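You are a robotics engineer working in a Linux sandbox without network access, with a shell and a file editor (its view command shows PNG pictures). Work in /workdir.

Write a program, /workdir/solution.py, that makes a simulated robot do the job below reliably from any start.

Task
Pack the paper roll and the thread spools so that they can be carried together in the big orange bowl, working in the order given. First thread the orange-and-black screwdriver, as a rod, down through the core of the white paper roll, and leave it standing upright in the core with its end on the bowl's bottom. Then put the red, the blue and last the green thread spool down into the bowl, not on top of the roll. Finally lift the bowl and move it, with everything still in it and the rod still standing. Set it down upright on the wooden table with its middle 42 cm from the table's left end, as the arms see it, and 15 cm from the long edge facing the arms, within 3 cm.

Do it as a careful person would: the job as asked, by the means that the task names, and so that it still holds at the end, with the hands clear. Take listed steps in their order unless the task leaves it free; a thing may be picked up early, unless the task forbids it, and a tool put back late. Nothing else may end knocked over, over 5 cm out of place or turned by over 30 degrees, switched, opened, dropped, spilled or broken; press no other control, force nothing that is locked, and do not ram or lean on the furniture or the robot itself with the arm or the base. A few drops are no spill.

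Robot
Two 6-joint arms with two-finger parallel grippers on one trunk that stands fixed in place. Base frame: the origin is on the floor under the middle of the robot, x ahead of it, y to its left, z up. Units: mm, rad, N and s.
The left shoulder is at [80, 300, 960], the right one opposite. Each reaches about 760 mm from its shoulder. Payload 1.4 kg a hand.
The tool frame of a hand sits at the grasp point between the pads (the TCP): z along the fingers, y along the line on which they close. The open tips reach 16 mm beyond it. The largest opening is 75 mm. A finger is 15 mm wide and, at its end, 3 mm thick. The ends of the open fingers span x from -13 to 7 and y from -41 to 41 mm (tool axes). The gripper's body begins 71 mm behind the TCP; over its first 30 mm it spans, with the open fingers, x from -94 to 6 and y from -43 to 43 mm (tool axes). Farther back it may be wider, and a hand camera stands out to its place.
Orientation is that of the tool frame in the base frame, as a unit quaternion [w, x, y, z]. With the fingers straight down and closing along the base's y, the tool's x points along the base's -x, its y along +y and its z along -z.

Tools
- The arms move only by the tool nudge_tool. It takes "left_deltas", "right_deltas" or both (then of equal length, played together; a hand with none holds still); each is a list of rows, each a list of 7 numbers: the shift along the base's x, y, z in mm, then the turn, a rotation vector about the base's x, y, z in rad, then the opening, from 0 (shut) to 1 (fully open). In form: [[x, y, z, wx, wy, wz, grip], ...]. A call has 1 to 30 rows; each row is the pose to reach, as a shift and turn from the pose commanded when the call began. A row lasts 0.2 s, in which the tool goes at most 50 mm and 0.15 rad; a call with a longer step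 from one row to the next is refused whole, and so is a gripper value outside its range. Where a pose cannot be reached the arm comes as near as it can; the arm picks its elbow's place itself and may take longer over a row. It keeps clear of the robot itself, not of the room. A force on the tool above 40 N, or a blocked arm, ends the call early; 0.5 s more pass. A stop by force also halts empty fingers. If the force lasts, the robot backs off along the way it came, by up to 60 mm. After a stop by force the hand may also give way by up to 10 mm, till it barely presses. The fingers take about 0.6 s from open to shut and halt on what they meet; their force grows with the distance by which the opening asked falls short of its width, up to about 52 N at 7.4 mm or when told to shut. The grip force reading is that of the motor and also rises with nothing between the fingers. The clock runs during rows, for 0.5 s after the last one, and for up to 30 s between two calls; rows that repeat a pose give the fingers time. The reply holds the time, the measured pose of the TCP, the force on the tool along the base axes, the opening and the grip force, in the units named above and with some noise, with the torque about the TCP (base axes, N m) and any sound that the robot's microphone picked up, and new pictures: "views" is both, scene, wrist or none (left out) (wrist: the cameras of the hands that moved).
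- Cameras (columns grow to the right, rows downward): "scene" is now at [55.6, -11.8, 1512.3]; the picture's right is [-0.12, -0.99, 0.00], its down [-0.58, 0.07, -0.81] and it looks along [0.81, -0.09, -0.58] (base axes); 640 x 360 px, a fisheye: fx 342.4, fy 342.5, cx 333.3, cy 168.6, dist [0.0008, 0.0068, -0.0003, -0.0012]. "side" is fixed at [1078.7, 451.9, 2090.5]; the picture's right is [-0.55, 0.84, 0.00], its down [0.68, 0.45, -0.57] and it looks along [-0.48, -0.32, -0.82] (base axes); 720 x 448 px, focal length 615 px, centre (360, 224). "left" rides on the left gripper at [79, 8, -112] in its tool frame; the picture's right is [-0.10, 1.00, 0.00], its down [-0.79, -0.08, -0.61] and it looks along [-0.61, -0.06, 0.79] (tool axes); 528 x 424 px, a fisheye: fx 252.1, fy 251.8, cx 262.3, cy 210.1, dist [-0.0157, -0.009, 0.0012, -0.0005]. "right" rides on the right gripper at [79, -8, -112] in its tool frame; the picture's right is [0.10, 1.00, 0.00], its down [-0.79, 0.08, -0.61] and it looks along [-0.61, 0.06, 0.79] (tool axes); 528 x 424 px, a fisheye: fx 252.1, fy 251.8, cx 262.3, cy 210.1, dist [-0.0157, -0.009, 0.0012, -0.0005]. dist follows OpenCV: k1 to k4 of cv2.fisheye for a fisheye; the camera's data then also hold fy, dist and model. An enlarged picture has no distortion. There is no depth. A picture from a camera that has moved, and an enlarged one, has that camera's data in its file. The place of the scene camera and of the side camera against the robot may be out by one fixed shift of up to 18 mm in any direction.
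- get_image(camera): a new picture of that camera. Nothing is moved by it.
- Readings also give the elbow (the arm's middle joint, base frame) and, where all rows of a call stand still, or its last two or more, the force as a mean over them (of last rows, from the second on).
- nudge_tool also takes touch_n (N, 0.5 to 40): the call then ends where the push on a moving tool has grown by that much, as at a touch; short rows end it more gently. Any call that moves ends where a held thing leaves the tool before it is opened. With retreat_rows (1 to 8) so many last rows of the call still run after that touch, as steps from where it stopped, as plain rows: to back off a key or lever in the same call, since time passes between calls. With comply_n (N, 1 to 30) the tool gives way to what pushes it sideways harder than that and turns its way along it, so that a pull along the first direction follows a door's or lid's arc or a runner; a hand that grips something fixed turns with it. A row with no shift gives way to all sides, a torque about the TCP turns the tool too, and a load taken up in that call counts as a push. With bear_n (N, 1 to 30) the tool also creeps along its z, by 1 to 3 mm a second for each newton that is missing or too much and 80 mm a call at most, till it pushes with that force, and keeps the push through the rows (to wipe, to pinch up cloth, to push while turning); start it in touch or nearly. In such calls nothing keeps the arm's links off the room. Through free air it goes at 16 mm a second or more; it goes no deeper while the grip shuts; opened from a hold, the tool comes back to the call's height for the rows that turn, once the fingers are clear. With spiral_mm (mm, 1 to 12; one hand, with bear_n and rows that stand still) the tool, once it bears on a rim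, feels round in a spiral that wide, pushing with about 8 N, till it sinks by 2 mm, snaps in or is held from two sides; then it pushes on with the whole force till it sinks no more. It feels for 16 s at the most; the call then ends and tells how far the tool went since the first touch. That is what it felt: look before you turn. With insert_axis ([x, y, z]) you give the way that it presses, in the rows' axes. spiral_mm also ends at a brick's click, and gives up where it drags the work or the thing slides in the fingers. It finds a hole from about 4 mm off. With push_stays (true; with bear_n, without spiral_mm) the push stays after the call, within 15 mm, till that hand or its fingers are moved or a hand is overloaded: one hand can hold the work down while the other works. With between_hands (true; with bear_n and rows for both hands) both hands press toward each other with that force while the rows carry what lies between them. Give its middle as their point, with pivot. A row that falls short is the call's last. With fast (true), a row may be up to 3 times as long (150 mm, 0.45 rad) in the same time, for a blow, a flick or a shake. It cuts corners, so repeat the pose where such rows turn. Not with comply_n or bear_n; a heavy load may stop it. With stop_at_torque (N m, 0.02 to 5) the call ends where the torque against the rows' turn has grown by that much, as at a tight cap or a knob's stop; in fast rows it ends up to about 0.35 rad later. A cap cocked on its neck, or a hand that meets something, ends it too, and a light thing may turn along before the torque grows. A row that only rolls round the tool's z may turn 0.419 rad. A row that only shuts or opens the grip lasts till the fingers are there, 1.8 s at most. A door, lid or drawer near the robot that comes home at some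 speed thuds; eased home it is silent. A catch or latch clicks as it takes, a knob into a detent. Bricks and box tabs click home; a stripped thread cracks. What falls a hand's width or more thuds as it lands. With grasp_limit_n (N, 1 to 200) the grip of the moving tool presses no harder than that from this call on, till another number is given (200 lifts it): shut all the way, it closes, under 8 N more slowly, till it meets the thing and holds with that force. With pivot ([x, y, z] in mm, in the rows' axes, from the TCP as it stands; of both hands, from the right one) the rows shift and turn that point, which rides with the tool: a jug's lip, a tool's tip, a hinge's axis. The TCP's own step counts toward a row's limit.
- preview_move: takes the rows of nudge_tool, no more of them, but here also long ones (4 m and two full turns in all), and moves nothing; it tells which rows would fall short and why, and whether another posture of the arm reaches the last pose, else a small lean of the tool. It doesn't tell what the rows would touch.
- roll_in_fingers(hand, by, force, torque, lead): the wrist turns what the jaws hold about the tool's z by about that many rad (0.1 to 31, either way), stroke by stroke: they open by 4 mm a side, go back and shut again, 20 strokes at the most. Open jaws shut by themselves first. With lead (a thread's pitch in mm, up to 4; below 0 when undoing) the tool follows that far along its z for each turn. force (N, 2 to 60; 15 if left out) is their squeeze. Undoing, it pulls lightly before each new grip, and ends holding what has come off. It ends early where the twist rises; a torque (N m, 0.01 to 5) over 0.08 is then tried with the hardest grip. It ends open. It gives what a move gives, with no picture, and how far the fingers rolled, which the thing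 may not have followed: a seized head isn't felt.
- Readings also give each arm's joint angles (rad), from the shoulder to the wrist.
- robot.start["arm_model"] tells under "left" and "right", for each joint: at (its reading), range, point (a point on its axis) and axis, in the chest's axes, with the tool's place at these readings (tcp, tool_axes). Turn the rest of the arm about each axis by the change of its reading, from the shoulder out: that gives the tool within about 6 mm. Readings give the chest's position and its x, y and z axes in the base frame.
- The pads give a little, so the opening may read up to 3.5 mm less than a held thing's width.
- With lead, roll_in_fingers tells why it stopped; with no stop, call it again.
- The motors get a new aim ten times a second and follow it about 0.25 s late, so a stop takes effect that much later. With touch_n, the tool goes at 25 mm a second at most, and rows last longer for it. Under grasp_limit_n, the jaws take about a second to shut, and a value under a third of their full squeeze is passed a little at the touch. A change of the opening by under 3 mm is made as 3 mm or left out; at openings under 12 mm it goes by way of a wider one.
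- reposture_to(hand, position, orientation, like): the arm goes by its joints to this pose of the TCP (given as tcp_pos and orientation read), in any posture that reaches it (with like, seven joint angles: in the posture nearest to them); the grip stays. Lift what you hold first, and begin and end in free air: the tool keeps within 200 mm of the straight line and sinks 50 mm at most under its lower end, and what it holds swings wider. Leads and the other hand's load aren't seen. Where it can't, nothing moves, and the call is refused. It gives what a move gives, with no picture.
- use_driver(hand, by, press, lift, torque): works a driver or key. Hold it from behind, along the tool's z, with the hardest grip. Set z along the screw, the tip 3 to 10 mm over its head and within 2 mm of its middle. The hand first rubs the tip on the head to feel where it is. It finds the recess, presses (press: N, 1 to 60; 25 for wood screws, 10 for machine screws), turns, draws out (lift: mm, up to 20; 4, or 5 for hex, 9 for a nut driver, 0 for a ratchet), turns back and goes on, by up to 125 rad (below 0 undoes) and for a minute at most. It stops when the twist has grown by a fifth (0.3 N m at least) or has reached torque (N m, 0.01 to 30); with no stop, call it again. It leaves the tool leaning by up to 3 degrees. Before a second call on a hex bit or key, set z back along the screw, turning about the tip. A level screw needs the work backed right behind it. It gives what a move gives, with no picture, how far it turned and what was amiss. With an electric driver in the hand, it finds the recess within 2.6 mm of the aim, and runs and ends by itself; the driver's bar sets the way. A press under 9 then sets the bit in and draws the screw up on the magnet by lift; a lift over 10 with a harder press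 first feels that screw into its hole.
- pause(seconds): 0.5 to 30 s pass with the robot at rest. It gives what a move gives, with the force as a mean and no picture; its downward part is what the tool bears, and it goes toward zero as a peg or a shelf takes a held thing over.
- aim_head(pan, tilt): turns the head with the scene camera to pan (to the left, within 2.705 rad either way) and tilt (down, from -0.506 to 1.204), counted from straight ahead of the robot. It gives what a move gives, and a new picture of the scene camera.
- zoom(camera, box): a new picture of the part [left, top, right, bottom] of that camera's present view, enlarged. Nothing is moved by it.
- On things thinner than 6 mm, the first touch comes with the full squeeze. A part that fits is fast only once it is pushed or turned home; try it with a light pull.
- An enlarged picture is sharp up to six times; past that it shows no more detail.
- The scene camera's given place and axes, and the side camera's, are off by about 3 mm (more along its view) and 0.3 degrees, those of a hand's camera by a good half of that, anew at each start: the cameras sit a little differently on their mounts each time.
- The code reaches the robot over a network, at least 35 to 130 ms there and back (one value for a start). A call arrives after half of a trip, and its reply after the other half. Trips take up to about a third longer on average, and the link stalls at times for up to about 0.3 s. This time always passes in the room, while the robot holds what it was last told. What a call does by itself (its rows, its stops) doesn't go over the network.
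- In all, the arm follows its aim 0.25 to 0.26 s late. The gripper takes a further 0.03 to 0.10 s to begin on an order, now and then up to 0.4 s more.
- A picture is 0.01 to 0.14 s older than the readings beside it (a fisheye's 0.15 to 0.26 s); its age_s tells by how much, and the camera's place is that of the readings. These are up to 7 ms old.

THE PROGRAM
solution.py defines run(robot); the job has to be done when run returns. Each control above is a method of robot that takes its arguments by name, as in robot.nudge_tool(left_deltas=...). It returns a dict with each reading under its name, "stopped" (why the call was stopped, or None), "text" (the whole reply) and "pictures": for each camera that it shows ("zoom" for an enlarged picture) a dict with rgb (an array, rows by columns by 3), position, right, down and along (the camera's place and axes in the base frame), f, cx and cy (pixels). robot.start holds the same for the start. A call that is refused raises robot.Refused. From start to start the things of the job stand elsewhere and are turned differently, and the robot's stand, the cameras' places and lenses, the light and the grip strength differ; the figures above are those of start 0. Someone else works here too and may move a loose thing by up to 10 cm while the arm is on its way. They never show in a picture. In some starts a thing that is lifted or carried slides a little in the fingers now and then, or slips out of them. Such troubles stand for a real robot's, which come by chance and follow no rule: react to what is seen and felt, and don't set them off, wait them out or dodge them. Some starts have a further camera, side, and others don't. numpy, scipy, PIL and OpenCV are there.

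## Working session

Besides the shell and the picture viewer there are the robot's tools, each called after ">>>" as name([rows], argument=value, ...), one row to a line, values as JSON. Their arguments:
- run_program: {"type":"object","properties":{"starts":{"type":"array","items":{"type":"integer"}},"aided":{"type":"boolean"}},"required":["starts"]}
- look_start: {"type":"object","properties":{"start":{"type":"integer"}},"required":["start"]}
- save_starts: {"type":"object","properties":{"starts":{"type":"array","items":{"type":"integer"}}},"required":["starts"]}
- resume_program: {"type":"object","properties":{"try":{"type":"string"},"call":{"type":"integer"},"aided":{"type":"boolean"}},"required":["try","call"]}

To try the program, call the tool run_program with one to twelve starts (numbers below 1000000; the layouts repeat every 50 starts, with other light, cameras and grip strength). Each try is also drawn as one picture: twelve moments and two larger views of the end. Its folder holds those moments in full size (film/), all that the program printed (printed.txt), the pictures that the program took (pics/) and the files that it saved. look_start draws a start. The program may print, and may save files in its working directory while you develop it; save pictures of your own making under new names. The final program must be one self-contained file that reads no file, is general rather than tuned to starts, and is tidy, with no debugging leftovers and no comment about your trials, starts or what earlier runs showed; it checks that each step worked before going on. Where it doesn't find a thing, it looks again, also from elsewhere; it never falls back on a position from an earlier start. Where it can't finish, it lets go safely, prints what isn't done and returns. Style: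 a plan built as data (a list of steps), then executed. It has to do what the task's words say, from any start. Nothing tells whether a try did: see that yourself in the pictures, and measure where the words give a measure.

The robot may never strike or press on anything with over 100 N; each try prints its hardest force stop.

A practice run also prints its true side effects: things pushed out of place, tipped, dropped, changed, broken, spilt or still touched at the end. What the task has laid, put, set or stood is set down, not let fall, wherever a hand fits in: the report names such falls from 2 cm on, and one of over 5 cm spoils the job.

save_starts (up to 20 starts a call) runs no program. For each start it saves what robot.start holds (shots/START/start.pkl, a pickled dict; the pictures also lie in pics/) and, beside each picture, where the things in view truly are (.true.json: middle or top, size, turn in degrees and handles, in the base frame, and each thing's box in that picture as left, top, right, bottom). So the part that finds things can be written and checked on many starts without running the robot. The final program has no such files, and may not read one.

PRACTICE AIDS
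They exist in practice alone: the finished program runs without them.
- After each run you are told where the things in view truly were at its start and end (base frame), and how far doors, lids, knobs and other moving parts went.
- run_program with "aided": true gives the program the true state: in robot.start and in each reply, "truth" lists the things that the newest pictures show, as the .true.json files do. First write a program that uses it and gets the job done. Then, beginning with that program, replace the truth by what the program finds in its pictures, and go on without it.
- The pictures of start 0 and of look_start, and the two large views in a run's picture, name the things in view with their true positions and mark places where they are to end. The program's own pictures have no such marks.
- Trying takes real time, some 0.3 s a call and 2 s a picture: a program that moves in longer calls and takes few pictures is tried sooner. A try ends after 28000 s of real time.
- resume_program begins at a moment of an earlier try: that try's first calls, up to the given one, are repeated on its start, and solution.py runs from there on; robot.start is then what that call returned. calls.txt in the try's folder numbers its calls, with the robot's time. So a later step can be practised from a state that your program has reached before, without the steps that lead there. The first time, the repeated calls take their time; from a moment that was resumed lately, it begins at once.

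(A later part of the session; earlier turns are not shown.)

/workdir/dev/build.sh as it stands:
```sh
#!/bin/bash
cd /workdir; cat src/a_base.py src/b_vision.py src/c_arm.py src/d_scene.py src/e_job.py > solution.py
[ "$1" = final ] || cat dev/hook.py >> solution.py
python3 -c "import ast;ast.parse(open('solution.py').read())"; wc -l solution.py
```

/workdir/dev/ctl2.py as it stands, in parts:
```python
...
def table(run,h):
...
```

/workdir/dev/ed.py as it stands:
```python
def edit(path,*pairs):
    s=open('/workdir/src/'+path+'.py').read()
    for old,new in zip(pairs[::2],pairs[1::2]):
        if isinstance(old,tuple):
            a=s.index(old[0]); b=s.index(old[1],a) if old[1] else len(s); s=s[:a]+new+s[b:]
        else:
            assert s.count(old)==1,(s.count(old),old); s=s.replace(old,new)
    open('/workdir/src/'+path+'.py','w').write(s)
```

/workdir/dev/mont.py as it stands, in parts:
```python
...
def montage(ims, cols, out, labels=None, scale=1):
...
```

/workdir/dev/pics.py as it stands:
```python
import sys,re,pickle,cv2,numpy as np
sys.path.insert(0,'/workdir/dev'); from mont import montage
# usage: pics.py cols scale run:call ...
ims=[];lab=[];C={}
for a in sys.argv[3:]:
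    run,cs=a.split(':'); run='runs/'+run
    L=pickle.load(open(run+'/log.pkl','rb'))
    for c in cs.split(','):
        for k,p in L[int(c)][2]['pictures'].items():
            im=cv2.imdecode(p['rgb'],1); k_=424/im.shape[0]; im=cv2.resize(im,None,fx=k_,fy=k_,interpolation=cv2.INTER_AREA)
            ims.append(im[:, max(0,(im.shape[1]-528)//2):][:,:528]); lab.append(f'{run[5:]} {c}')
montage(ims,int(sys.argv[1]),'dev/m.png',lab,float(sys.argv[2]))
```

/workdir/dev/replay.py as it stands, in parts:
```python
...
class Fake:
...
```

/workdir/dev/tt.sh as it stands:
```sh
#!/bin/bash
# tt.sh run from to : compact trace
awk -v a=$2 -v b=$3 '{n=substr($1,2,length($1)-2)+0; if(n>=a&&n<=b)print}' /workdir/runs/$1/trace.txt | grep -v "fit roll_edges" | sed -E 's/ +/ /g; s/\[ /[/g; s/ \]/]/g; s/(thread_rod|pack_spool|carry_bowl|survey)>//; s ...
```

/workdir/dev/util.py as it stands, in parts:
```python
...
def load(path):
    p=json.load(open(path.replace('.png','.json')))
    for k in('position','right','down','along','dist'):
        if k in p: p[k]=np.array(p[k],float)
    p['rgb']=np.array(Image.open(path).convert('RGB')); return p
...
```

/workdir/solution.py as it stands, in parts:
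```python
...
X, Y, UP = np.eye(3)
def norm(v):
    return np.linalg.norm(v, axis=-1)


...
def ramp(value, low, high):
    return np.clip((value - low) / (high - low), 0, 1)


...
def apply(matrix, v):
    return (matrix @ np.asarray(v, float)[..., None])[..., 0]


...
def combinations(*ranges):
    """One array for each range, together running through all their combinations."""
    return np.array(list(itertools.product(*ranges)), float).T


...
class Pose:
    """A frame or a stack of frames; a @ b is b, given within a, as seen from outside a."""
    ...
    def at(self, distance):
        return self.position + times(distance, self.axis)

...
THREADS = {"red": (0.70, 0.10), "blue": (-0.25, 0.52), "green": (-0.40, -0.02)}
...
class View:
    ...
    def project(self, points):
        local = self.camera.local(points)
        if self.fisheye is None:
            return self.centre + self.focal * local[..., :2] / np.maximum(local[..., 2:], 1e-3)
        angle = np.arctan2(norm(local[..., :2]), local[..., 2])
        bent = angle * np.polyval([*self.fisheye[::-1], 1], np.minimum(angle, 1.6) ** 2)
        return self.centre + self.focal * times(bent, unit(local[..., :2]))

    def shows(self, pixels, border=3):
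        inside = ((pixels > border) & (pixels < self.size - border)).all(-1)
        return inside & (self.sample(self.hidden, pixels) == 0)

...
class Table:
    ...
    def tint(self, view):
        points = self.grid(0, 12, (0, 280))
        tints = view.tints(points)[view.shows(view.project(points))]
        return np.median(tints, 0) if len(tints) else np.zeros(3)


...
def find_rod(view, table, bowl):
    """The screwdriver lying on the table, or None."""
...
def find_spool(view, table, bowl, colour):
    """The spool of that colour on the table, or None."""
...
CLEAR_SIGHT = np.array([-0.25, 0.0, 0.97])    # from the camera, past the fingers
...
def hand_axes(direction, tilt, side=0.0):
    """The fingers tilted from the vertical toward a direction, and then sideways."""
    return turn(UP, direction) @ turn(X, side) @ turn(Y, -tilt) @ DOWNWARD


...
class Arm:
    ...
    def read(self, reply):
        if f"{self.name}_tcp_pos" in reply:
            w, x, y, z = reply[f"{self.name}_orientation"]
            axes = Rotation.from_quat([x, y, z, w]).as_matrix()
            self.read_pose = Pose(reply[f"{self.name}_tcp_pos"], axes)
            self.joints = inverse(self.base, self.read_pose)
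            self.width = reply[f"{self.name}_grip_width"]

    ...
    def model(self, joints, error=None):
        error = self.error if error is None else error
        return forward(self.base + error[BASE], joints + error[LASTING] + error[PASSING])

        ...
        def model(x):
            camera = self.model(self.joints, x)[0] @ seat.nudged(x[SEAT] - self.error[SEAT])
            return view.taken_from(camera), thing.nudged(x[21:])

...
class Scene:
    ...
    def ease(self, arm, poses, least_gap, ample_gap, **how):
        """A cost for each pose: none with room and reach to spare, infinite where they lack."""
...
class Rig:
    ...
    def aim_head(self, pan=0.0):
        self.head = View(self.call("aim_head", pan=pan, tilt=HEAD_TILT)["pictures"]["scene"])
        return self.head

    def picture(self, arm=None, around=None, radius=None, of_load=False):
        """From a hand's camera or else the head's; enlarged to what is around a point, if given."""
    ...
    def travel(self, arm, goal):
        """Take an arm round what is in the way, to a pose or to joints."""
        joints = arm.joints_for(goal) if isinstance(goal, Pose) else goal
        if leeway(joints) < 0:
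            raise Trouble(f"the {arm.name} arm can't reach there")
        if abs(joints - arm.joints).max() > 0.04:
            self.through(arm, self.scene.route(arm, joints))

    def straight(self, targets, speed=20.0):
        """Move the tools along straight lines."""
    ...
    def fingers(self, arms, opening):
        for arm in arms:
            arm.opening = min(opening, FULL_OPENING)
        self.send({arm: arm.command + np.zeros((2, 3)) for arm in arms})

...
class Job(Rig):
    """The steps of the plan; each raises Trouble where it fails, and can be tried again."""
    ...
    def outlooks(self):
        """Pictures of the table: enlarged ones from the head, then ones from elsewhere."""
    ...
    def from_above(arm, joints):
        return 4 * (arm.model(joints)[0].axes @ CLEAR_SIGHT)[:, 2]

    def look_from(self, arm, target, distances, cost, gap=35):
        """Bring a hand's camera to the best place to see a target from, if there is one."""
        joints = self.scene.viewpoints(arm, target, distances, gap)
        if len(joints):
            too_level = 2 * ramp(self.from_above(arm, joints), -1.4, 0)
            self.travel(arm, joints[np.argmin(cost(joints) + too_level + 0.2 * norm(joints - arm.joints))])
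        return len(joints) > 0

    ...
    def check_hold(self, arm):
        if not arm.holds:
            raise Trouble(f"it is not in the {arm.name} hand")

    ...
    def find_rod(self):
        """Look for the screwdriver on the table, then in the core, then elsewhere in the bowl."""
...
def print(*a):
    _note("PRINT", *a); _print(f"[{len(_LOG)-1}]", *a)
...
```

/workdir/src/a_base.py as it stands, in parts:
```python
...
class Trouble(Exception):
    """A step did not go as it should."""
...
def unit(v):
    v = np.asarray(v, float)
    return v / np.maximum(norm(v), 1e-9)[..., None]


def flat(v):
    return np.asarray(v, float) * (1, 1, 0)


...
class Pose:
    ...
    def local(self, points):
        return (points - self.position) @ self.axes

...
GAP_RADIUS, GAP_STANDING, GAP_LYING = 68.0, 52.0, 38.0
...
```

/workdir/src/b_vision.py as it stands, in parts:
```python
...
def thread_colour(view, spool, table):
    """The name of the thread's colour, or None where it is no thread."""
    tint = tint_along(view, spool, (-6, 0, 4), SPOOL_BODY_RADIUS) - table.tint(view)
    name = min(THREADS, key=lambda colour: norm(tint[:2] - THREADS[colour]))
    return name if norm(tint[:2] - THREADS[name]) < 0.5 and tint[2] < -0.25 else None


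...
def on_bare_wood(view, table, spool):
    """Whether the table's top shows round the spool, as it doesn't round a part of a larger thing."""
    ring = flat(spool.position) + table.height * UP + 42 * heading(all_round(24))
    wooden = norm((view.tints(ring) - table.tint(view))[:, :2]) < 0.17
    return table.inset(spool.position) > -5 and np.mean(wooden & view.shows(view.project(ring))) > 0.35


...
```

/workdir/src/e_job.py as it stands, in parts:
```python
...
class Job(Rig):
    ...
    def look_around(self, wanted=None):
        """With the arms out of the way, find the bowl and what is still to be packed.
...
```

```bash
cd /workdir; dev/tt.sh 025_start33 117 140 130 | grep -v "fit edges\|handle_edges" | cut -c1-130; cat > dev/hook_drop.py <<'E'

_pig = Job.put_in_gap; _dropped = set()
def _put_in_gap(self, arm):
    c = arm.load
    if c not in _dropped:
        _dropped.add(c)
        spot = np.r_[{"red": (500, 300), "blue": (480, 220), "green": (470, 130)}[c], self.scene.table.height + 34]
        d, t, s = combinations(np.linspace(-1.5, 1.5, 13), np.linspace(-0.7, 1.2, 15), np.linspace(-1, 1, 11))
        axes = hand_axes(d, t, s); poses = Pose(spot - apply(axes, arm.hold.position), axes)
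        cost = self.scene.ease(arm, poses, 3, 8, opening=50) + self.scene.ease(arm, poses + 60 * UP, 3, 8, opening=50) + 8 * abs((poses @ arm.hold).lean - 1.3) + self.scene.random.random(len(d))
        p = poses[cost.argmin()]; print("drop lean", (p @ arm.hold).lean)
        self.travel(arm, p + 60 * UP); self.straight({arm: p})
        self.fingers([arm], 60); self.straight({arm: arm.pose + 60 * UP}); self.fingers([arm], 0)
        self.check_hold(arm)
    return _pig(self, arm)
Job.put_in_gap = _put_in_gap
_ol = Job.outlooks
def _outlooks(self):
    for k, v in enumerate(_ol(self)):
        if k >= 5 or "green" not in _dropped or "green" in self.scene.packed: yield v
Job.outlooks = _outlooks
E
dev/build.sh; cat dev/hook_drop.py >> solution.py
```

```text
[117] take>fingers l:2 p[422.9 165.5 940.7] F[0.5 0.3 1.2] w28.9 
[118] take l:6 p[422.3 166.6 995.9] F[-3.3 0.1 -2.1] w28.9 miss [-0.8 1.2 -4.9] 
[119] travel l:20 p[448.3 199.2 996.4] F[-3.3 1. -1.2] w28.9 
[119] PRINT put the blue spool into the bowl: the left arm can't reach there
[120] recover>lay_down>travel l:20 p[426.3 166.7 999.4] F[5.9 -0.4 1.8] w28.9 
[121] recover>lay_down>descend l:7 p[421.5 164.4 965.2] F[1.5 0.3 0.8] w28.9 miss [-1.5 -1.1 -0.6] 
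[122] recover>lay_down>descend l:4 p[422.3 165.9 951.5] F[2. -0.3 1.6] w28.9 miss [-0.6 0.4 0.9] 
[123] recover>lay_down>descend l:3 p[423.5 165.9 944.3] F[-0.3 -0.1 1.5] w28.9 miss [0.6 0.4 0.6] 
[124] recover>lay_down>descend l:2 p[423.3 164.7 940.8] F[1.5 1.5 2.4] w28.9 miss [0.4 -0.8 1.1] 
[125] recover>lay_down>release>fingers l:2 p[423.6 164.8 939.4] F[1.4 0.7 2.3] w46.9 
[126] recover>lay_down>release l:9 p[420.4 165.1 996.5] F[-1.5 0.7 -1.5] w46.9 miss [-3. 0.4 -3.] 
[127] recover>travel l:30 p[262.8 525.3 1058.6] F[3.3 3.5 4.5] w46.9 
[128] recover>travel l:4 p[247.2 534.1 1060.7] F[2. 2.6 2.3] w46.9 
[129] look_around>find_bowl>bowl_near zoom scene 
[130] look_around>rod_stands zoom scene 
[131] look_around>outlooks zoom scene 
[132] take>travel l:30 p[422.9 191.1 1005.5] F[-7.4 0.2 -2.8] w55.9 
[133] take>travel l:4 p[420.3 163.9 1003.6] F[-2.2 0.7 -0.3] w55.9 
[134] take zoom left 
[134] fit spool_edges 0.00 moved [-3.7 0.6 -0.4] at [413.1 162.6 925.8]
[134] PRINT put the blue spool into the bowl: it is no longer where it was
[135] recover>travel l:30 p[262.1 524.9 1056.5] F[0.3 -0.3 -0.8] w55.9 
[136] recover>travel l:4 p[246.6 534.3 1059.8] F[1.8 0.3 1.] w55.9 
[137] look_around>find_bowl>bowl_near zoom scene 
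[138] look_around>rod_stands zoom scene 
[139] look_around>outlooks zoom scene 
[140] take>travel l:24 p[472.4 111.1 990.] F[-3.5 2.6 -1.7] w55.9 
2029 solution.py
```

>>> resume_program(try="018_start33", call=81)

```text
start 33: the program ran to its end; ended at 853 s after 397 calls; force stops 0; side effects: none; picture: runs/026_start33/film.png
truly, at the start (base frame, mm): cross screwdriver middle [494.0, -391.0, 915.0], turned -82.0 degrees; mixbowl top [500.0, -91.0, 907.0], turned 90.0 degrees; red thread spool middle [569.0, 287.0, 922.0], turned -54.0 degrees; plastic bowl middle [500.0, -91.0, 951.0], turned 90.0 degrees; blue thread spool middle [423.0, 160.0, 922.0], turned -147.0 degrees; green thread spool middle [418.0, 85.0, 922.0], turned 175.0 degrees; table edge top [485.0, -450.0, 900.0], turned 90.0 degrees; water jug middle [718.0, 320.0, 980.0], turned -95.0 degrees; lettuce leaf middle [700.0, 149.0, 915.0], turned 94.0 degrees; toilet roll middle [500.0, -91.0, 956.0], turned 90.0 degrees; whole milk bottle middle [690.0, -521.0, 994.0], turned -90.0 degrees
truly, at the end (base frame, mm): cross screwdriver middle [514.0, -94.0, 1008.0], turned 160.0 degrees; red thread spool middle [447.0, -51.0, 941.0], turned 136.0 degrees; plastic bowl middle [500.0, -91.0, 951.0], turned 90.0 degrees; blue thread spool middle [488.0, -23.0, 946.0], turned 111.0 degrees; green thread spool middle [446.0, -37.0, 969.0], turned -45.0 degrees; table edge top [485.0, -450.0, 900.0], turned 90.0 degrees; lid middle [690.0, -521.0, 1083.0], turned -90.0 degrees
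truly, parts that move: frother button slides from 0 (shut) to 3 (open) mm: -0 at the start, -0 to -0 on the way, -0 at the end
[67] drop lean 1.2696927003339897
[72] put the red spool into the bowl: it is not in the left hand
[123] drop lean 1.2718751625541749
[129] put the blue spool into the bowl: it is not in the left hand
[178] put the blue spool into the bowl: the blue spool is not to be seen in the bowl
[215] drop lean 1.3171900484221923
[221] put the green spool into the bowl: it is not in the left hand
[279] put the green spool into the bowl: the green spool is not to be seen in the bowl
[300] put the green spool into the bowl: it is no longer where it was
[322] put the green spool into the bowl: it is no longer where it was
[360] put the green spool into the bowl: the green spool is not to be seen in the bowl
[395] put the green spool into the bowl: the green spool is not to be seen in the bowl
[395] Not done: put the green spool into the bowl; carry the bowl to its place
```

```bash
cd /workdir; dev/tt.sh 026_start33 76 104 120 | grep -v "fit edges\|handle_edges" | cut -c1-120; grep -E "spool_lies_in_bowl zoom|caps_edges" runs/026_start33/trace.txt | cut -c1-100 | head -50;  OMP_NUM_THREADS=1 timeout 100 python3 dev/pics.py 4 0.7 026_start33:$(grep -E "spool_lies_in_bowl zoom" runs/026_start33/trace.txt | head -12| sed 's/\[\([0-9]*\)\].*/\1/' | paste -sd,)
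```

```text
[76] look_around>rod_stands zoom scene 
[77] look_around>outlooks zoom scene 
[78] take>travel l:18 p[538.3 302.2 986.7] F[-2. 1.2 0.7] w64.0 
[79] take zoom left 
[79] fit spool_edges 0.56 moved [4.3 0.7 1.] at [537.5 305.2 918.9]
[80] take>descend l:7 p[543.5 303.5 949.7] F[-1. 0.1 2.] w64.0 miss [1.5 0.7 -0.9] 
[81] take zoom left 
[81] fit spool_edges 0.69 moved [1.2 1.8 -0.2] at [538.3 306.4 918.8]
[82] take>descend l:4 p[543.2 304.6 937.2] F[0.4 -0.4 1.5] w64.0 miss [0.3 0. 1.] 
[83] take>descend l:3 p[542.3 304.5 926.1] F[0.3 0.2 2.] w64.0 miss [-0.6 -0.1 -0.1] 
[84] take>descend l:2 p[542.9 304.1 918.6] F[4.7 0.2 2.3] w64.0 miss [0.1 -0.5 -1.7] 
[85] take>fingers l:2 p[542.9 303.9 918.4] F[-0.8 -1. 2.2] w43.9 
[86] take l:6 p[541.3 303.3 972.2] F[1.8 -0.2 -2.] w43.9 miss [-1.9 -0.6 -6.2] 
[87] put_in_gap>travel l:17 p[446.9 -28.9 1059.6] F[-4.7 3.9 -4.2] w43.9 
[88] put_in_gap>sight_bowl>sees_bowl get_image left 
[89] put_in_gap zoom left 
[89] fit spool_edges 0.57 moved [2. 1.1 -1.] at [440.6 -35.8 1058.8]
[89] fit spool_edges 0.57 moved [4.4 1.2 6.7] at [434.4 -27.9 1061.5]
[90] put_in_gap>descend l:6 p[442.8 -30.2 1031.5] F[-2.3 2.2 0.3] w43.9 miss [0.4 0.9 1.1] 
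[91] put_in_gap>descend l:5 p[443.2 -32.9 1007.3] F[-9.7 7.7 -5.6] w43.9 miss [0.3 -1.5 -2.7] 
[92] put_in_gap>descend l:4 p[446. -33.2 989.] F[1.8 -2.6 0.2] w43.9 miss [0.9 0.2 -3.9] 
[93] put_in_gap>descend l:3 p[447.3 -36.3 984.9] F[-11. 8.6 -5.9] w43.9 miss [-1.1 -0.1 4.6] 
[94] put_in_gap>descend l:4 p[450.9 -37.4 975.] F[-1.6 0.2 2.] w43.9 miss [0.6 0.5 3.3] 
[95] put_in_gap>descend l:2 p[449.3 -39. 969.6] F[5.9 -5.7 4.4] w43.9 miss [-1. -1.2 -2.2] 
[96] put_in_gap>fingers l:2 p[450.5 -39.2 967.1] F[0.1 -0.5 1.5] w51.9 
[97] put_in_gap l:8 p[443.9 -32.1 1007.7] F[3.3 -3.3 0.8] w51.9 miss [1. -0.7 -2.4] 
[98] put_in_gap l:5 p[442.9 -30.4 1055.8] F[7.8 -6. 5.2] w51.9 miss [0.9 0.3 0.6] 
[99] spool_lies_in_bowl>look_from>travel l:19 p[434.6 20.8 1063.2] F[-1.3 -0.4 -2.] w51.9 
[100] spool_lies_in_bowl>sight_bowl>sees_bowl get_image left 
[101] spool_lies_in_bowl zoom left 
[101] fit caps_edges 0.35 moved [1.2 3. 3.5] at [443.3 -43.8 945.4]
[102] travel l:27 p[246.5 534.5 1063.2] F[2.4 2.2 2.4] w51.9 
[103] spool_lies_in_bowl>look_from>travel l:27 p[430.7 22.9 1060.7] F[-4.1 1.8 -2.5] w51.9 
[104] spool_lies_in_bowl>sight_bowl>sees_bowl get_image left 
[101] pack_spool>spool_lies_in_bowl zoom left   
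[101]    fit caps_edges 0.35 moved [1.2 3.  3.5] at [443.3 -43.8 945.4]
[105] pack_spool>spool_lies_in_bowl zoom left   
[105]    fit caps_edges 0.33 moved [0.5 2.2 3.9] at [442.6 -44.6 945.7]
[109] pack_spool>spool_lies_in_bowl zoom right   
[109]    fit caps_edges 1.00 moved [ 0.2 -1.   0.5] at [442.3 -47.8 942.3]
[160] pack_spool>spool_lies_in_bowl zoom left   
[160]    fit caps_edges 0.46 moved [ 1.7 -1.3  1.9] at [444.1 -48.3 943.8]
[165] pack_spool>spool_lies_in_bowl zoom left   
[165]    fit caps_edges 0.50 moved [-2.1 -1.  -0.4] at [504.2 -24.8 941.5]
[165]    fit caps_edges 0.50 moved [-4.7 -3.4 -3. ] at [513.1 -30.2 938.8]
[169] pack_spool>spool_lies_in_bowl zoom right   
[169]    fit caps_edges 1.00 moved [ 0.1 -1.7  0.3] at [442.5 -48.7 942.1]
[173] pack_spool>spool_lies_in_bowl zoom left   
[173]    fit caps_edges 0.69 moved [ 1.5 -0.9  0.7] at [443.9 -47.9 942.6]
[177] pack_spool>spool_lies_in_bowl zoom right   
[177]    fit caps_edges 0.77 moved [-0.3 -1.3 -0.1] at [442.1 -48.3 941.8]
[200] pack_spool>spool_lies_in_bowl zoom left   
[200]    fit caps_edges 0.67 moved [-0.8  1.   0.3] at [505.5 -22.9 942.2]
[261] pack_spool>spool_lies_in_bowl zoom left   
[266] pack_spool>spool_lies_in_bowl zoom left   
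[266]    fit caps_edges 0.46 moved [-3.  -3.8 -0.8] at [503.3 -27.5 941. ]
[266]    fit caps_edges 0.50 moved [-4.2 -1.  -2.6] at [513.4 -27.8 939.3]
[270] pack_spool>spool_lies_in_bowl zoom right   
[270]    fit caps_edges 1.00 moved [-0.1 -2.8  0.2] at [442.2 -49.8 942.1]
[274] pack_spool>spool_lies_in_bowl zoom left   
[274]    fit caps_edges 0.69 moved [-1.5 -3.8 -2.7] at [449.2 -42.4 939.2]
[274]    fit caps_edges 0.88 moved [ 0.6 -2.   0.8] at [442.9 -49.  942.7]
[278] pack_spool>spool_lies_in_bowl zoom right   
[347] pack_spool>spool_lies_in_bowl zoom left   
[347]    fit caps_edges 0.58 moved [4.9 0.2 4.2] at [499.5 -22.6 946.1]
[347]    fit caps_edges 0.62 moved [-1.5 -0.6 -0.5] at [504.9 -24.4 941.4]
[351] pack_spool>spool_lies_in_bowl zoom right   
[351]    fit caps_edges 1.00 moved [-0.4 -2.3  0.3] at [442.1 -49.4 942.2]
[355] pack_spool>spool_lies_in_bowl zoom left   
[355]    fit caps_edges 0.71 moved [-1.5 -3.8 -2.7] at [449.3 -42.5 939.1]
[355]    fit caps_edges 0.92 moved [ 0.4 -2.1  0.9] at [442.9 -49.2 942.8]
[359] pack_spool>spool_lies_in_bowl zoom right   
[382] pack_spool>spool_lies_in_bowl zoom left   
[382]    fit caps_edges 0.67 moved [5.  0.4 3.8] at [499.5 -22.3 945.6]
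[386] pack_spool>spool_lies_in_bowl zoom right   
[386]    fit caps_edges 1.00 moved [-0.3 -2.6  0.3] at [442.  -49.6 942.1]
[390] pack_spool>spool_lies_in_bowl zoom left   
[390]    fit caps_edges 0.69 moved [-1.1 -4.1 -3.1] at [449.7 -42.7 938.8]
[390]    fit caps_edges 0.96 moved [ 0.6 -2.3  0.8] at [443.  -49.3 942.7]
[394] pack_spool>spool_lies_in_bowl zoom right   
```

View /workdir/dev/m.png

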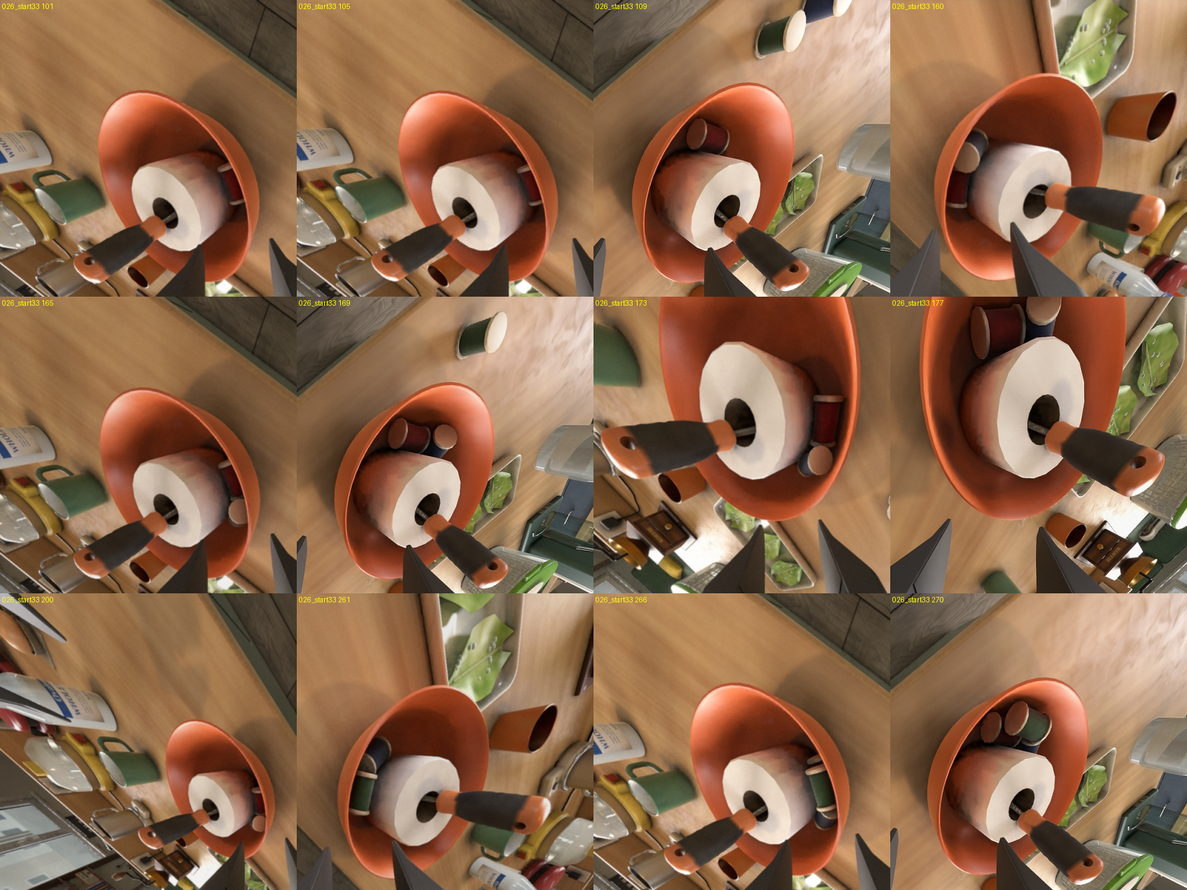

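```bash
cd /workdir; python3 - <<'E'
import sys; sys.path.insert(0,'dev')
from ed import edit
edit('e_job',
"""        scene.packed.pop(colour, None)
        raise Trouble(f"the {colour} spool is not to be seen in the bowl")
""", """        released = scene.packed.pop(colour, None)
        if not released or self.look_around(colour):
            raise Trouble(f"the {colour} spool is not in the bowl")
        print(f"The {colour} spool doesn't show well, but it was let go in the bowl and is not on the table.")
        scene.packed[colour] = released
""",
"""        spot = scene.bowl.local((arm.pose @ arm.hold).position)
        scene.packed[colour] = Pose(GAP_RADIUS * unit(flat(spot)) + GAP_STANDING * UP)
""", """        spool = scene.bowl.inverse @ arm.pose @ arm.hold
        scene.packed[colour] = Pose(GAP_RADIUS * unit(flat(spool.position)) + GAP_STANDING * UP, spool.axes)
""")
edit('b_vision',
"""    for spool, support in sorted(fits, key=lambda fit: -fit[1]):
        if support > 0.65 and thread_colour(view, spool, table) == colour and on_bare_wood(view, table, spool):
            return spool
""", """    for spool, support in sorted(fits, key=lambda fit: -fit[1]):
        if support > 0.65 and on_bare_wood(view, table, spool):
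            if thread_colour(view, spool, table) == colour:
                return spool
""")
E
dev/build.sh; dev/tt.sh 026_start33 222 245 110 | grep -v "fit edges\|handle_edges" | cut -c1-110;  dev/tt.sh 026_start33 296 301 110 | cut -c1-110; OMP_NUM_THREADS=1 timeout 100 python3 dev/pics.py 4 0.7 026_start33:$(grep -E "^\[(2[2-4][0-9]|29[0-9]|300)\].*(outlooks zoom (left|right)|take zoom)" runs/026_start33/trace.txt | head -8| sed 's/\[\([0-9]*\)\].*/\1/' | paste -sd,)
```

```text
2033 solution.py
[222] recover>fingers l:2 p[480.7 150.5 999.7] F[2.2 -0.5 -1.1] w36.0 
[223] recover>travel l:22 p[246.2 534.2 1063.4] F[0.6 1.1 0.] w36.0 
[224] look_around>find_bowl>bowl_near zoom scene 
[225] look_around>rod_stands zoom scene 
[226] look_around>outlooks zoom scene 
[227] look_around>outlooks zoom scene 
[228] look_around>outlooks zoom scene 
[229] look_around>outlooks>aim_head aim_head 
[230] look_around>outlooks zoom scene 
[231] look_around>outlooks>aim_head aim_head 
[232] look_around>outlooks>aim_head aim_head 
[233] look_around>outlooks zoom scene 
[234] look_around>outlooks>aim_head aim_head 
[235] look_around>outlooks>look_from>travel l:15 p[470.9 303.3 1054.1] F[-4.9 -1.1 -2.5] w36.0 
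[236] look_around>outlooks zoom left 
[237] take>travel l:19 p[474. 143.4 981.4] F[1.3 0.7 -0.6] w64.0 
[238] take zoom left 
[238] fit spool_edges 0.75 moved [4.1 -2.9 1.4] at [469.3 139.2 918.8]
[239] take>descend l:6 p[475.9 142.8 952.7] F[1. -0.1 1.3] w64.0 miss [0.1 2. 2.5] 
[240] take zoom left 
[240] fit spool_edges 0.90 moved [0.9 -0.3 -0.7] at [470.1 138.8 918.7]
[241] take>descend l:4 p[476.8 140.8 935.] F[0.5 1.6 2.7] w64.0 miss [0.2 0.2 -0.5] 
[242] take>descend l:3 p[476.6 141. 924.8] F[-3.1 2. 1.3] w64.0 miss [0. 0.4 -0.8] 
[243] take>descend l:2 p[476.9 140.2 920.4] F[-0.2 -0.6 2.5] w64.0 miss [0.3 -0.4 0.8] 
[244] take>fingers l:2 p[477.2 140.4 920.4] F[-0.2 0.6 1.4] w43.2 
[245] take l:6 p[474.8 139.4 973.8] F[1.4 0.2 -3.1] w43.2 miss [-2.4 -1.1 -6.7] 
[296] look_around>outlooks zoom right 
[297] look_around>outlooks>look_from>travel r:4 p[497.7 -301.1 1063.1] F[1.1 -1.1 0.6] w74.8 
[298] look_around>outlooks zoom right 
[299] take>travel r:12 p[662.6 -378. 995.6] F[1.1 0.4 3.6] w63.8 
[300] take zoom right 
[300] fit spool_edges 0.27 moved [6. 5. 2.7] at [672.7 -370.7 918.9]
[300] PRINT put the green spool into the bowl: it is no longer where it was
[301] recover>travel l:24 p[247. 530.6 1060.2] F[2.9 3.1 2.5] w51.1 
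```

View /workdir/dev/m.png

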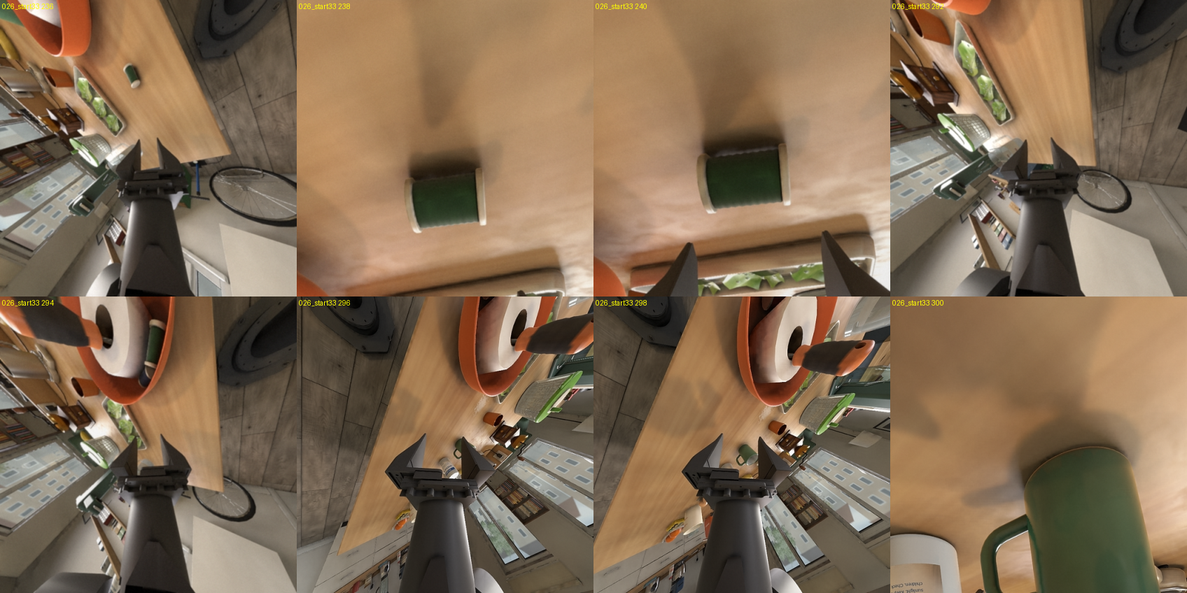

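```bash
cd /workdir; python3 - <<'E'
import sys; sys.path.insert(0,'dev')
from ed import edit
edit('e_job',
("    def outlooks(self):","    @staticmethod\n    def from_above"),
'''    def outlooks(self):
        """Pictures of the table, each with the arm that took it: from the head, then from the hands."""
        table = self.scene.table
        spots = [table.corner + 170 * table.inward + way * table.rightward for way in (250, 800, 520)]
        for spot in spots:
            yield self.picture(around=spot, radius=270), None
        for pan, spot in zip((0.5, -0.5), spots):
            self.aim_head(pan)
            view = self.picture(around=spot, radius=380)
            self.aim_head()
            yield view, None
        for arm, spot in zip(self.arms, spots):
            for aim in (spot, self.scene.bowl.position + 150 * arm.side * Y + 60 * X):
                if not arm.load and self.look_from(arm, aim, (300, 380), partial(self.from_above, arm)):
                    yield self.picture(arm), arm

    def find_on_table(self, name, view, arm=None):
        """A thing's pose, or None. What a hand's wide picture suggests is checked in an enlarged one."""
        table, bowl = self.scene.table, self.scene.bowl
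        pose = find_spool(view, table, bowl, name) if name in THREADS else find_rod(view, table, bowl)
        if pose and arm:
            middle, radius = (pose.position, 90) if name in THREADS else (pose.at(-50), 140)
            return self.find_on_table(name, self.picture(arm, middle, radius))
        return pose

''',
"""        for count, view in enumerate(self.outlooks() if missing else (), 1):
            for name in sorted(missing):
                pose = (find_spool(view, scene.table, scene.bowl, name) if name in THREADS
                        else find_rod(view, scene.table, scene.bowl))
""", """        for count, outlook in enumerate(self.outlooks() if missing else (), 1):
            for name in sorted(missing):
                pose = self.find_on_table(name, *outlook)
""",
"(200, 250, 300), lambda j: self.from_above(arm, j)):", "(200, 250, 300), partial(self.from_above, arm)):",
"(280, 330), lambda j: self.from_above(arm, j), 90):", "(280, 330), partial(self.from_above, arm), 90):")
E
cat > dev/hook_wrist.py <<'E'

_ol = Job.outlooks
def _outlooks(self):
    for k, v in enumerate(_ol(self)):
        if k >= 5 or not getattr(self, "_surveyed", 0): yield v
Job.outlooks = _outlooks
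_sv = Job.survey
def _survey(self):
    _sv(self); self._surveyed = 1
Job.survey = _survey
_la = Job.look_around
def _look_around(self, wanted=None):
    r = _la(self, wanted); print("look", wanted, r, {k: v.position.round() for k, v in self.scene.loose.items()}); return r
Job.look_around = _look_around
E
dev/build.sh; cat dev/hook_wrist.py >> solution.py
```

```text
2041 solution.py
```

>>> resume_program(try="018_start37", call=1)

```text
start 37: the program ran to its end; ended at 549 s after 331 calls; force stops 0; side effects: none; picture: runs/027_start37/film.png
truly, at the start (base frame, mm): cross screwdriver middle [541.0, -313.0, 915.0], turned -105.0 degrees; mixbowl top [550.0, -47.0, 907.0], turned 90.0 degrees; red thread spool middle [559.0, 271.0, 922.0], turned 150.0 degrees; plastic bowl middle [550.0, -47.0, 951.0], turned 90.0 degrees; blue thread spool middle [512.0, 99.0, 922.0], turned -70.0 degrees; green thread spool middle [488.0, 276.0, 922.0], turned -179.0 degrees; table edge top [535.0, -500.0, 900.0], turned 90.0 degrees; toilet roll middle [550.0, -47.0, 956.0], turned 90.0 degrees
truly, at the end (base frame, mm): cross screwdriver middle [563.0, -46.0, 1008.0], turned -164.0 degrees; red thread spool middle [584.0, 351.0, 922.0], turned 140.0 degrees; plastic bowl middle [550.0, -47.0, 951.0], turned 90.0 degrees; blue thread spool middle [512.0, 99.0, 922.0], turned -70.0 degrees; green thread spool middle [488.0, 276.0, 922.0], turned -179.0 degrees; table edge top [535.0, -500.0, 900.0], turned 90.0 degrees
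[9] look None True {'blue': array([505.,  89., 931.]), 'green': array([482., 267., 931.]), 'red': array([553., 262., 931.]), 'screwdriver': array([ 545., -273.,  925.])}
[50] look screwdriver True {'blue': array([505.,  89., 931.]), 'green': array([482., 267., 931.]), 'red': array([545., 261., 931.]), 'screwdriver': array([ 544., -271.,  925.])}
[88] look screwdriver True {'blue': array([505.,  89., 931.]), 'green': array([482., 267., 931.]), 'red': array([545., 261., 931.]), 'screwdriver': array([ 493., -336.,  925.])}
[138] look red True {'blue': array([505.,  89., 931.]), 'green': array([474., 266., 931.]), 'red': array([543., 258., 931.])}
[140] put the red spool into the bowl: it is no longer where it was
[164] look red False {'blue': array([505.,  89., 931.]), 'green': array([473., 266., 931.]), 'red': array([543., 258., 931.])}
[180] put the red spool into the bowl: the red spool is not in the bowl
[202] look red False {'blue': array([505.,  89., 931.]), 'green': array([479., 269., 932.]), 'red': array([543., 258., 931.])}
[218] put the red spool into the bowl: the red spool is not in the bowl
[240] look red False {'blue': array([505.,  89., 931.]), 'green': array([479., 268., 931.]), 'red': array([543., 258., 931.])}
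[256] put the red spool into the bowl: the red spool is not in the bowl
[276] look red False {'blue': array([505.,  89., 931.]), 'green': array([480., 268., 931.]), 'red': array([543., 258., 931.])}
[292] put the red spool into the bowl: the red spool is not in the bowl
[313] look red False {'blue': array([505.,  89., 931.]), 'green': array([480., 269., 932.]), 'red': array([543., 258., 931.])}
[329] put the red spool into the bowl: the red spool is not in the bowl
[329] Not done: put the red spool into the bowl; put the blue spool into the bowl; put the green spool into the bowl; carry the bowl to its place
```

```bash
cd /workdir; grep -E "outlooks (get_image)|find_on_table" runs/027_start37/trace.txt | sed -n 14,32p | cut -c1-90; OMP_NUM_THREADS=1 timeout 100 python3 dev/pics.py 4 0.7 027_start37:$(grep -E "^\[(15[0-9]|16[0-4])\].*(outlooks get_image|find_on_table zoom)" runs/027_start37/trace.txt | head -8| sed 's/\[\([0-9]*\)\].*/\1/' | paste -sd,)
```

```text
[88] thread_rod>find_rod>look_around>find_on_table zoom right   
[130] pack_spool>look_around>outlooks get_image left   
[131] pack_spool>look_around>find_on_table zoom left   
[132] pack_spool>look_around>find_on_table zoom left   
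[134] pack_spool>look_around>outlooks get_image left   
[135] pack_spool>look_around>find_on_table zoom left   
[137] pack_spool>look_around>outlooks get_image right   
[138] pack_spool>look_around>find_on_table zoom right   
[155] pack_spool>look_around>outlooks get_image left   
[156] pack_spool>look_around>find_on_table zoom left   
[158] pack_spool>look_around>outlooks get_image left   
[159] pack_spool>look_around>find_on_table zoom left   
[161] pack_spool>look_around>outlooks get_image right   
[162] pack_spool>look_around>find_on_table zoom right   
[164] pack_spool>look_around>outlooks get_image right   
[193] pack_spool>look_around>outlooks get_image left   
[194] pack_spool>look_around>find_on_table zoom left   
[196] pack_spool>look_around>outlooks get_image left   
[197] pack_spool>look_around>find_on_table zoom left   
```

View /workdir/dev/m.png

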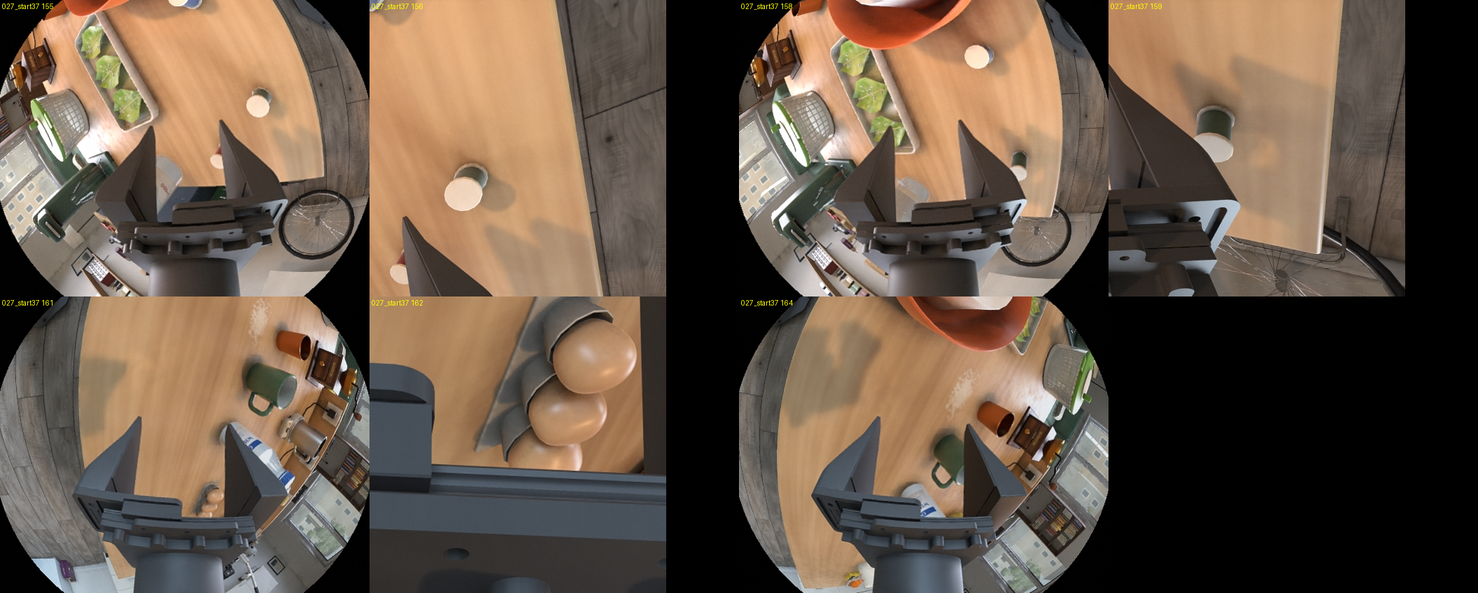

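```bash
cd /workdir; python3 - <<'E'
import sys; sys.path.insert(0,'dev')
from ed import edit
edit('e_job',
"""            for aim in (spot, self.scene.bowl.position + 150 * arm.side * Y + 60 * X):
                if not arm.load and self.look_from(arm, aim, (300, 380), partial(self.from_above, arm)):
""", """            behind_bowl = self.scene.bowl.position + 100 * (X + arm.side * Y)
            for aim, way in ((spot, X - UP), (behind_bowl, -arm.side * Y - 1.2 * UP)):
                if not arm.load and self.look_from(arm, aim, (300, 380), partial(arm.looks_off, way)):
""",
"""    @staticmethod
    def from_above(arm, joints):
        return 4 * (arm.model(joints)[0].axes @ CLEAR_SIGHT)[:, 2]

""", "",
"too_level = 2 * ramp(self.from_above(arm, joints), -1.4, 0)", "too_level = 2 * ramp(arm.looks_off(-UP, joints), 2.6, 4)",
"(200, 250, 300), partial(self.from_above, arm)):", "(200, 250, 300), partial(arm.looks_off, -UP)):",
"(280, 330), partial(self.from_above, arm), 90):", "(280, 330), partial(arm.looks_off, -UP), 90):")
edit('c_arm',
'''    def spheres(self, joints, hand):''', '''    def looks_off(self, way, joints):
        """A cost for how far from a direction the hand's camera looks: 4 at a right angle."""
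        return 4 - 4 * self.model(joints)[0].axes @ CLEAR_SIGHT @ unit(way)

    def spheres(self, joints, hand):''')
E
dev/build.sh; cat dev/hook_wrist.py >> solution.py; grep -n from_above solution.py; grep -n "^\[13[0-9]\]" runs/027_start37/trace.txt | grep -v fit | cut -c1-100
```

```text
2042 solution.py
187:[130] pack_spool>look_around>outlooks get_image left   
188:[131] pack_spool>look_around>find_on_table zoom left   
189:[132] pack_spool>look_around>find_on_table zoom left   
190:[133] pack_spool>look_around>outlooks>look_from>travel    l:5 p[ 553.1  162.  1065.6] F[-11.7   
191:[134] pack_spool>look_around>outlooks get_image left   
192:[135] pack_spool>look_around>find_on_table zoom left   
193:[136] pack_spool>look_around>outlooks>look_from>travel    r:14 p[ 503.8 -376.1 1054.7] F[-3.7  0
194:[137] pack_spool>look_around>outlooks get_image right   
195:[138] pack_spool>look_around>find_on_table zoom right   
196:[138] PRINT look red True {'blue': array([505.,  89., 931.]), 'green': array([474., 266., 931.])
197:[139] pack_spool>take>travel    l:25 p[ 550.5  276.8 1008.7] F[4.2 0.6 0.6] w55.9  
```

>>> resume_program(try="027_start37", call=144)

```text
start 37: the program ran to its end; ended at 817 s after 327 calls; force stops 0; side effects: none; picture: runs/028_start37/film.png
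truly, at the start (base frame, mm): cross screwdriver middle [541.0, -313.0, 915.0], turned -105.0 degrees; mixbowl top [550.0, -47.0, 907.0], turned 90.0 degrees; red thread spool middle [559.0, 271.0, 922.0], turned 150.0 degrees; plastic bowl middle [550.0, -47.0, 951.0], turned 90.0 degrees; blue thread spool middle [512.0, 99.0, 922.0], turned -70.0 degrees; green thread spool middle [488.0, 276.0, 922.0], turned -179.0 degrees; table edge top [535.0, -500.0, 900.0], turned 90.0 degrees; toilet roll middle [550.0, -47.0, 956.0], turned 90.0 degrees
truly, at the end (base frame, mm): cross screwdriver middle [562.0, 35.0, 1007.0], turned -129.0 degrees; mixbowl top [551.0, 30.0, 907.0], turned 92.0 degrees; red thread spool middle [499.0, 71.0, 951.0], turned 153.0 degrees; plastic bowl middle [551.0, 30.0, 951.0], turned 92.0 degrees; blue thread spool middle [484.0, 30.0, 953.0], turned 10.0 degrees; green thread spool middle [535.0, 95.0, 953.0], turned 177.0 degrees; table edge top [535.0, -500.0, 900.0], turned 90.0 degrees
[9] look None True {'blue': array([505.,  89., 931.]), 'green': array([482., 267., 931.]), 'red': array([578., 342., 931.])}
[52] look screwdriver False {'blue': array([505.,  89., 931.]), 'green': array([482., 267., 931.]), 'red': array([578., 342., 931.])}
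[81] look red False {'blue': array([505.,  89., 931.]), 'green': array([482., 267., 931.]), 'red': array([578., 342., 931.])}
[99] put the red spool into the bowl: the red spool is not in the bowl
[121] look red False {'blue': array([504.,  94., 931.]), 'green': array([482., 270., 931.]), 'red': array([578., 342., 931.])}
[139] put the red spool into the bowl: the red spool is not in the bowl
[155] look red True {'blue': array([506.,  92., 931.]), 'green': array([484., 270., 931.]), 'red': array([581., 345., 931.])}
[201] look blue False {'blue': array([506.,  92., 931.]), 'green': array([486., 268., 931.])}
[219] put the blue spool into the bowl: the blue spool is not in the bowl
[234] look blue True {'blue': array([505.,  92., 931.]), 'green': array([484., 270., 931.])}
[272] look green True {'green': array([485., 268., 931.])}
[299] look None True {}
[324] look None True {}
[325] Done.
```

```bash
cd /workdir; cat > dev/t28.py <<'E'
import sys,pickle,types,io,contextlib,cv2,numpy as np
sys.path.insert(0,'/workdir/dev'); import replay as R; from mont import montage
run=sys.argv[1]
L=pickle.load(open(run+'/log.pkl','rb')); M=types.ModuleType('sol'); sys.modules['sol']=M; G=M.__dict__
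exec(compile(open(run+'/solution.py').read(),'sol','exec'),G); G['_KEEP']=True
class Sink:
    def append(s,f): pass
G['_FITS']=Sink(); G['_pack']=lambda r:None
ims=[];lab=[]
fot=G['Job'].find_on_table
TR={'red':(578,342),'blue':(505,89),'green':(482,267)}
def f(self,name,view,arm=None):
    i=len(G['_LOG'])-1
    if name in TR and (70<i<82 or 188<i<202) :
        t,b=self.scene.table,self.scene.bowl; p=np.r_[TR[name],931.]
        px=view.project(p); c=G['spool_candidates'](view,t,b,name)
        d=min([np.linalg.norm(x[:2]-p[:2]) for x in c]+[999])
        if view.shows(px[None])[0]:
            sp,su=G['fit_spool'](view,p,t.height)
            sys.stderr.write(f"{i} {name} px{px.round()} cand{d:.0f} su{su:.2f} lean{sp.lean:.1f} wood{G['on_bare_wood'](view,t,sp)} col {G['thread_colour'](view,sp,t)} {(G['tint_along'](view,sp,(-6,0,4),12.6)-t.tint(view)).round(2)}\n")
        else: sys.stderr.write(f"{i} {name} hidden\n")
        if str(i) not in lab: ims.append(cv2.resize(np.clip(view.rgb,0,255).astype(np.uint8),(528,424))); lab.append(str(i))
    return fot(self,name,view,arm)
G['Job'].find_on_table=f
try:
    with contextlib.redirect_stdout(io.StringIO()): G['run'](R.Fake(L,203))
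except R.End: pass
montage(ims[:12],4,'dev/m.png',lab[:12],0.7)
E
OMP_NUM_THREADS=1 timeout 500 python3 dev/t28.py runs/028_start37
```

```text
72 blue px[218.  43.] cand24 su0.79 lean0.0 woodTrue col blue [-0.4  0.6 -0.6]
73 blue px[275. 251.] cand26 su0.58 lean0.0 woodTrue col blue [-0.4  0.6 -0.5]
73 green px[332. 121.] cand14 su0.73 lean0.0 woodTrue col green [-0.4  0.1 -0.7]
74 green px[190. 332.] cand14 su0.65 lean0.0 woodTrue col green [-0.4  0.1 -0.7]
74 red hidden
77 blue px[142. 171.] cand13 su0.62 lean0.0 woodTrue col blue [-0.4  0.6 -0.6]
77 green hidden
77 red hidden
79 blue hidden
79 green hidden
79 red hidden
81 blue hidden
81 green px[307. 268.] cand308 su0.19 lean0.0 woodFalse col None [-0.2  0.2  0.4]
81 red px[273. 257.] cand999 su0.48 lean1.6 woodFalse col red [ 0.4 -0.2 -0.4]
192 blue px[167.  67.] cand11 su0.77 lean0.0 woodTrue col blue [-0.4  0.6 -0.4]
193 blue px[424. 367.] cand11 su0.65 lean0.0 woodTrue col blue [-0.4  0.6 -0.4]
193 green px[357.  69.] cand10 su0.71 lean0.0 woodTrue col green [-0.3  0.1 -0.8]
194 green px[113. 360.] cand7 su0.69 lean0.0 woodTrue col green [-0.3  0.1 -0.7]
196 blue px[141. 169.] cand12 su0.69 lean0.0 woodTrue col blue [-0.4  0.7 -0.5]
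197 blue px[351. 318.] cand12 su0.58 lean0.0 woodTrue col blue [-0.4  0.7 -0.5]
199 blue hidden
201 blue hidden
```

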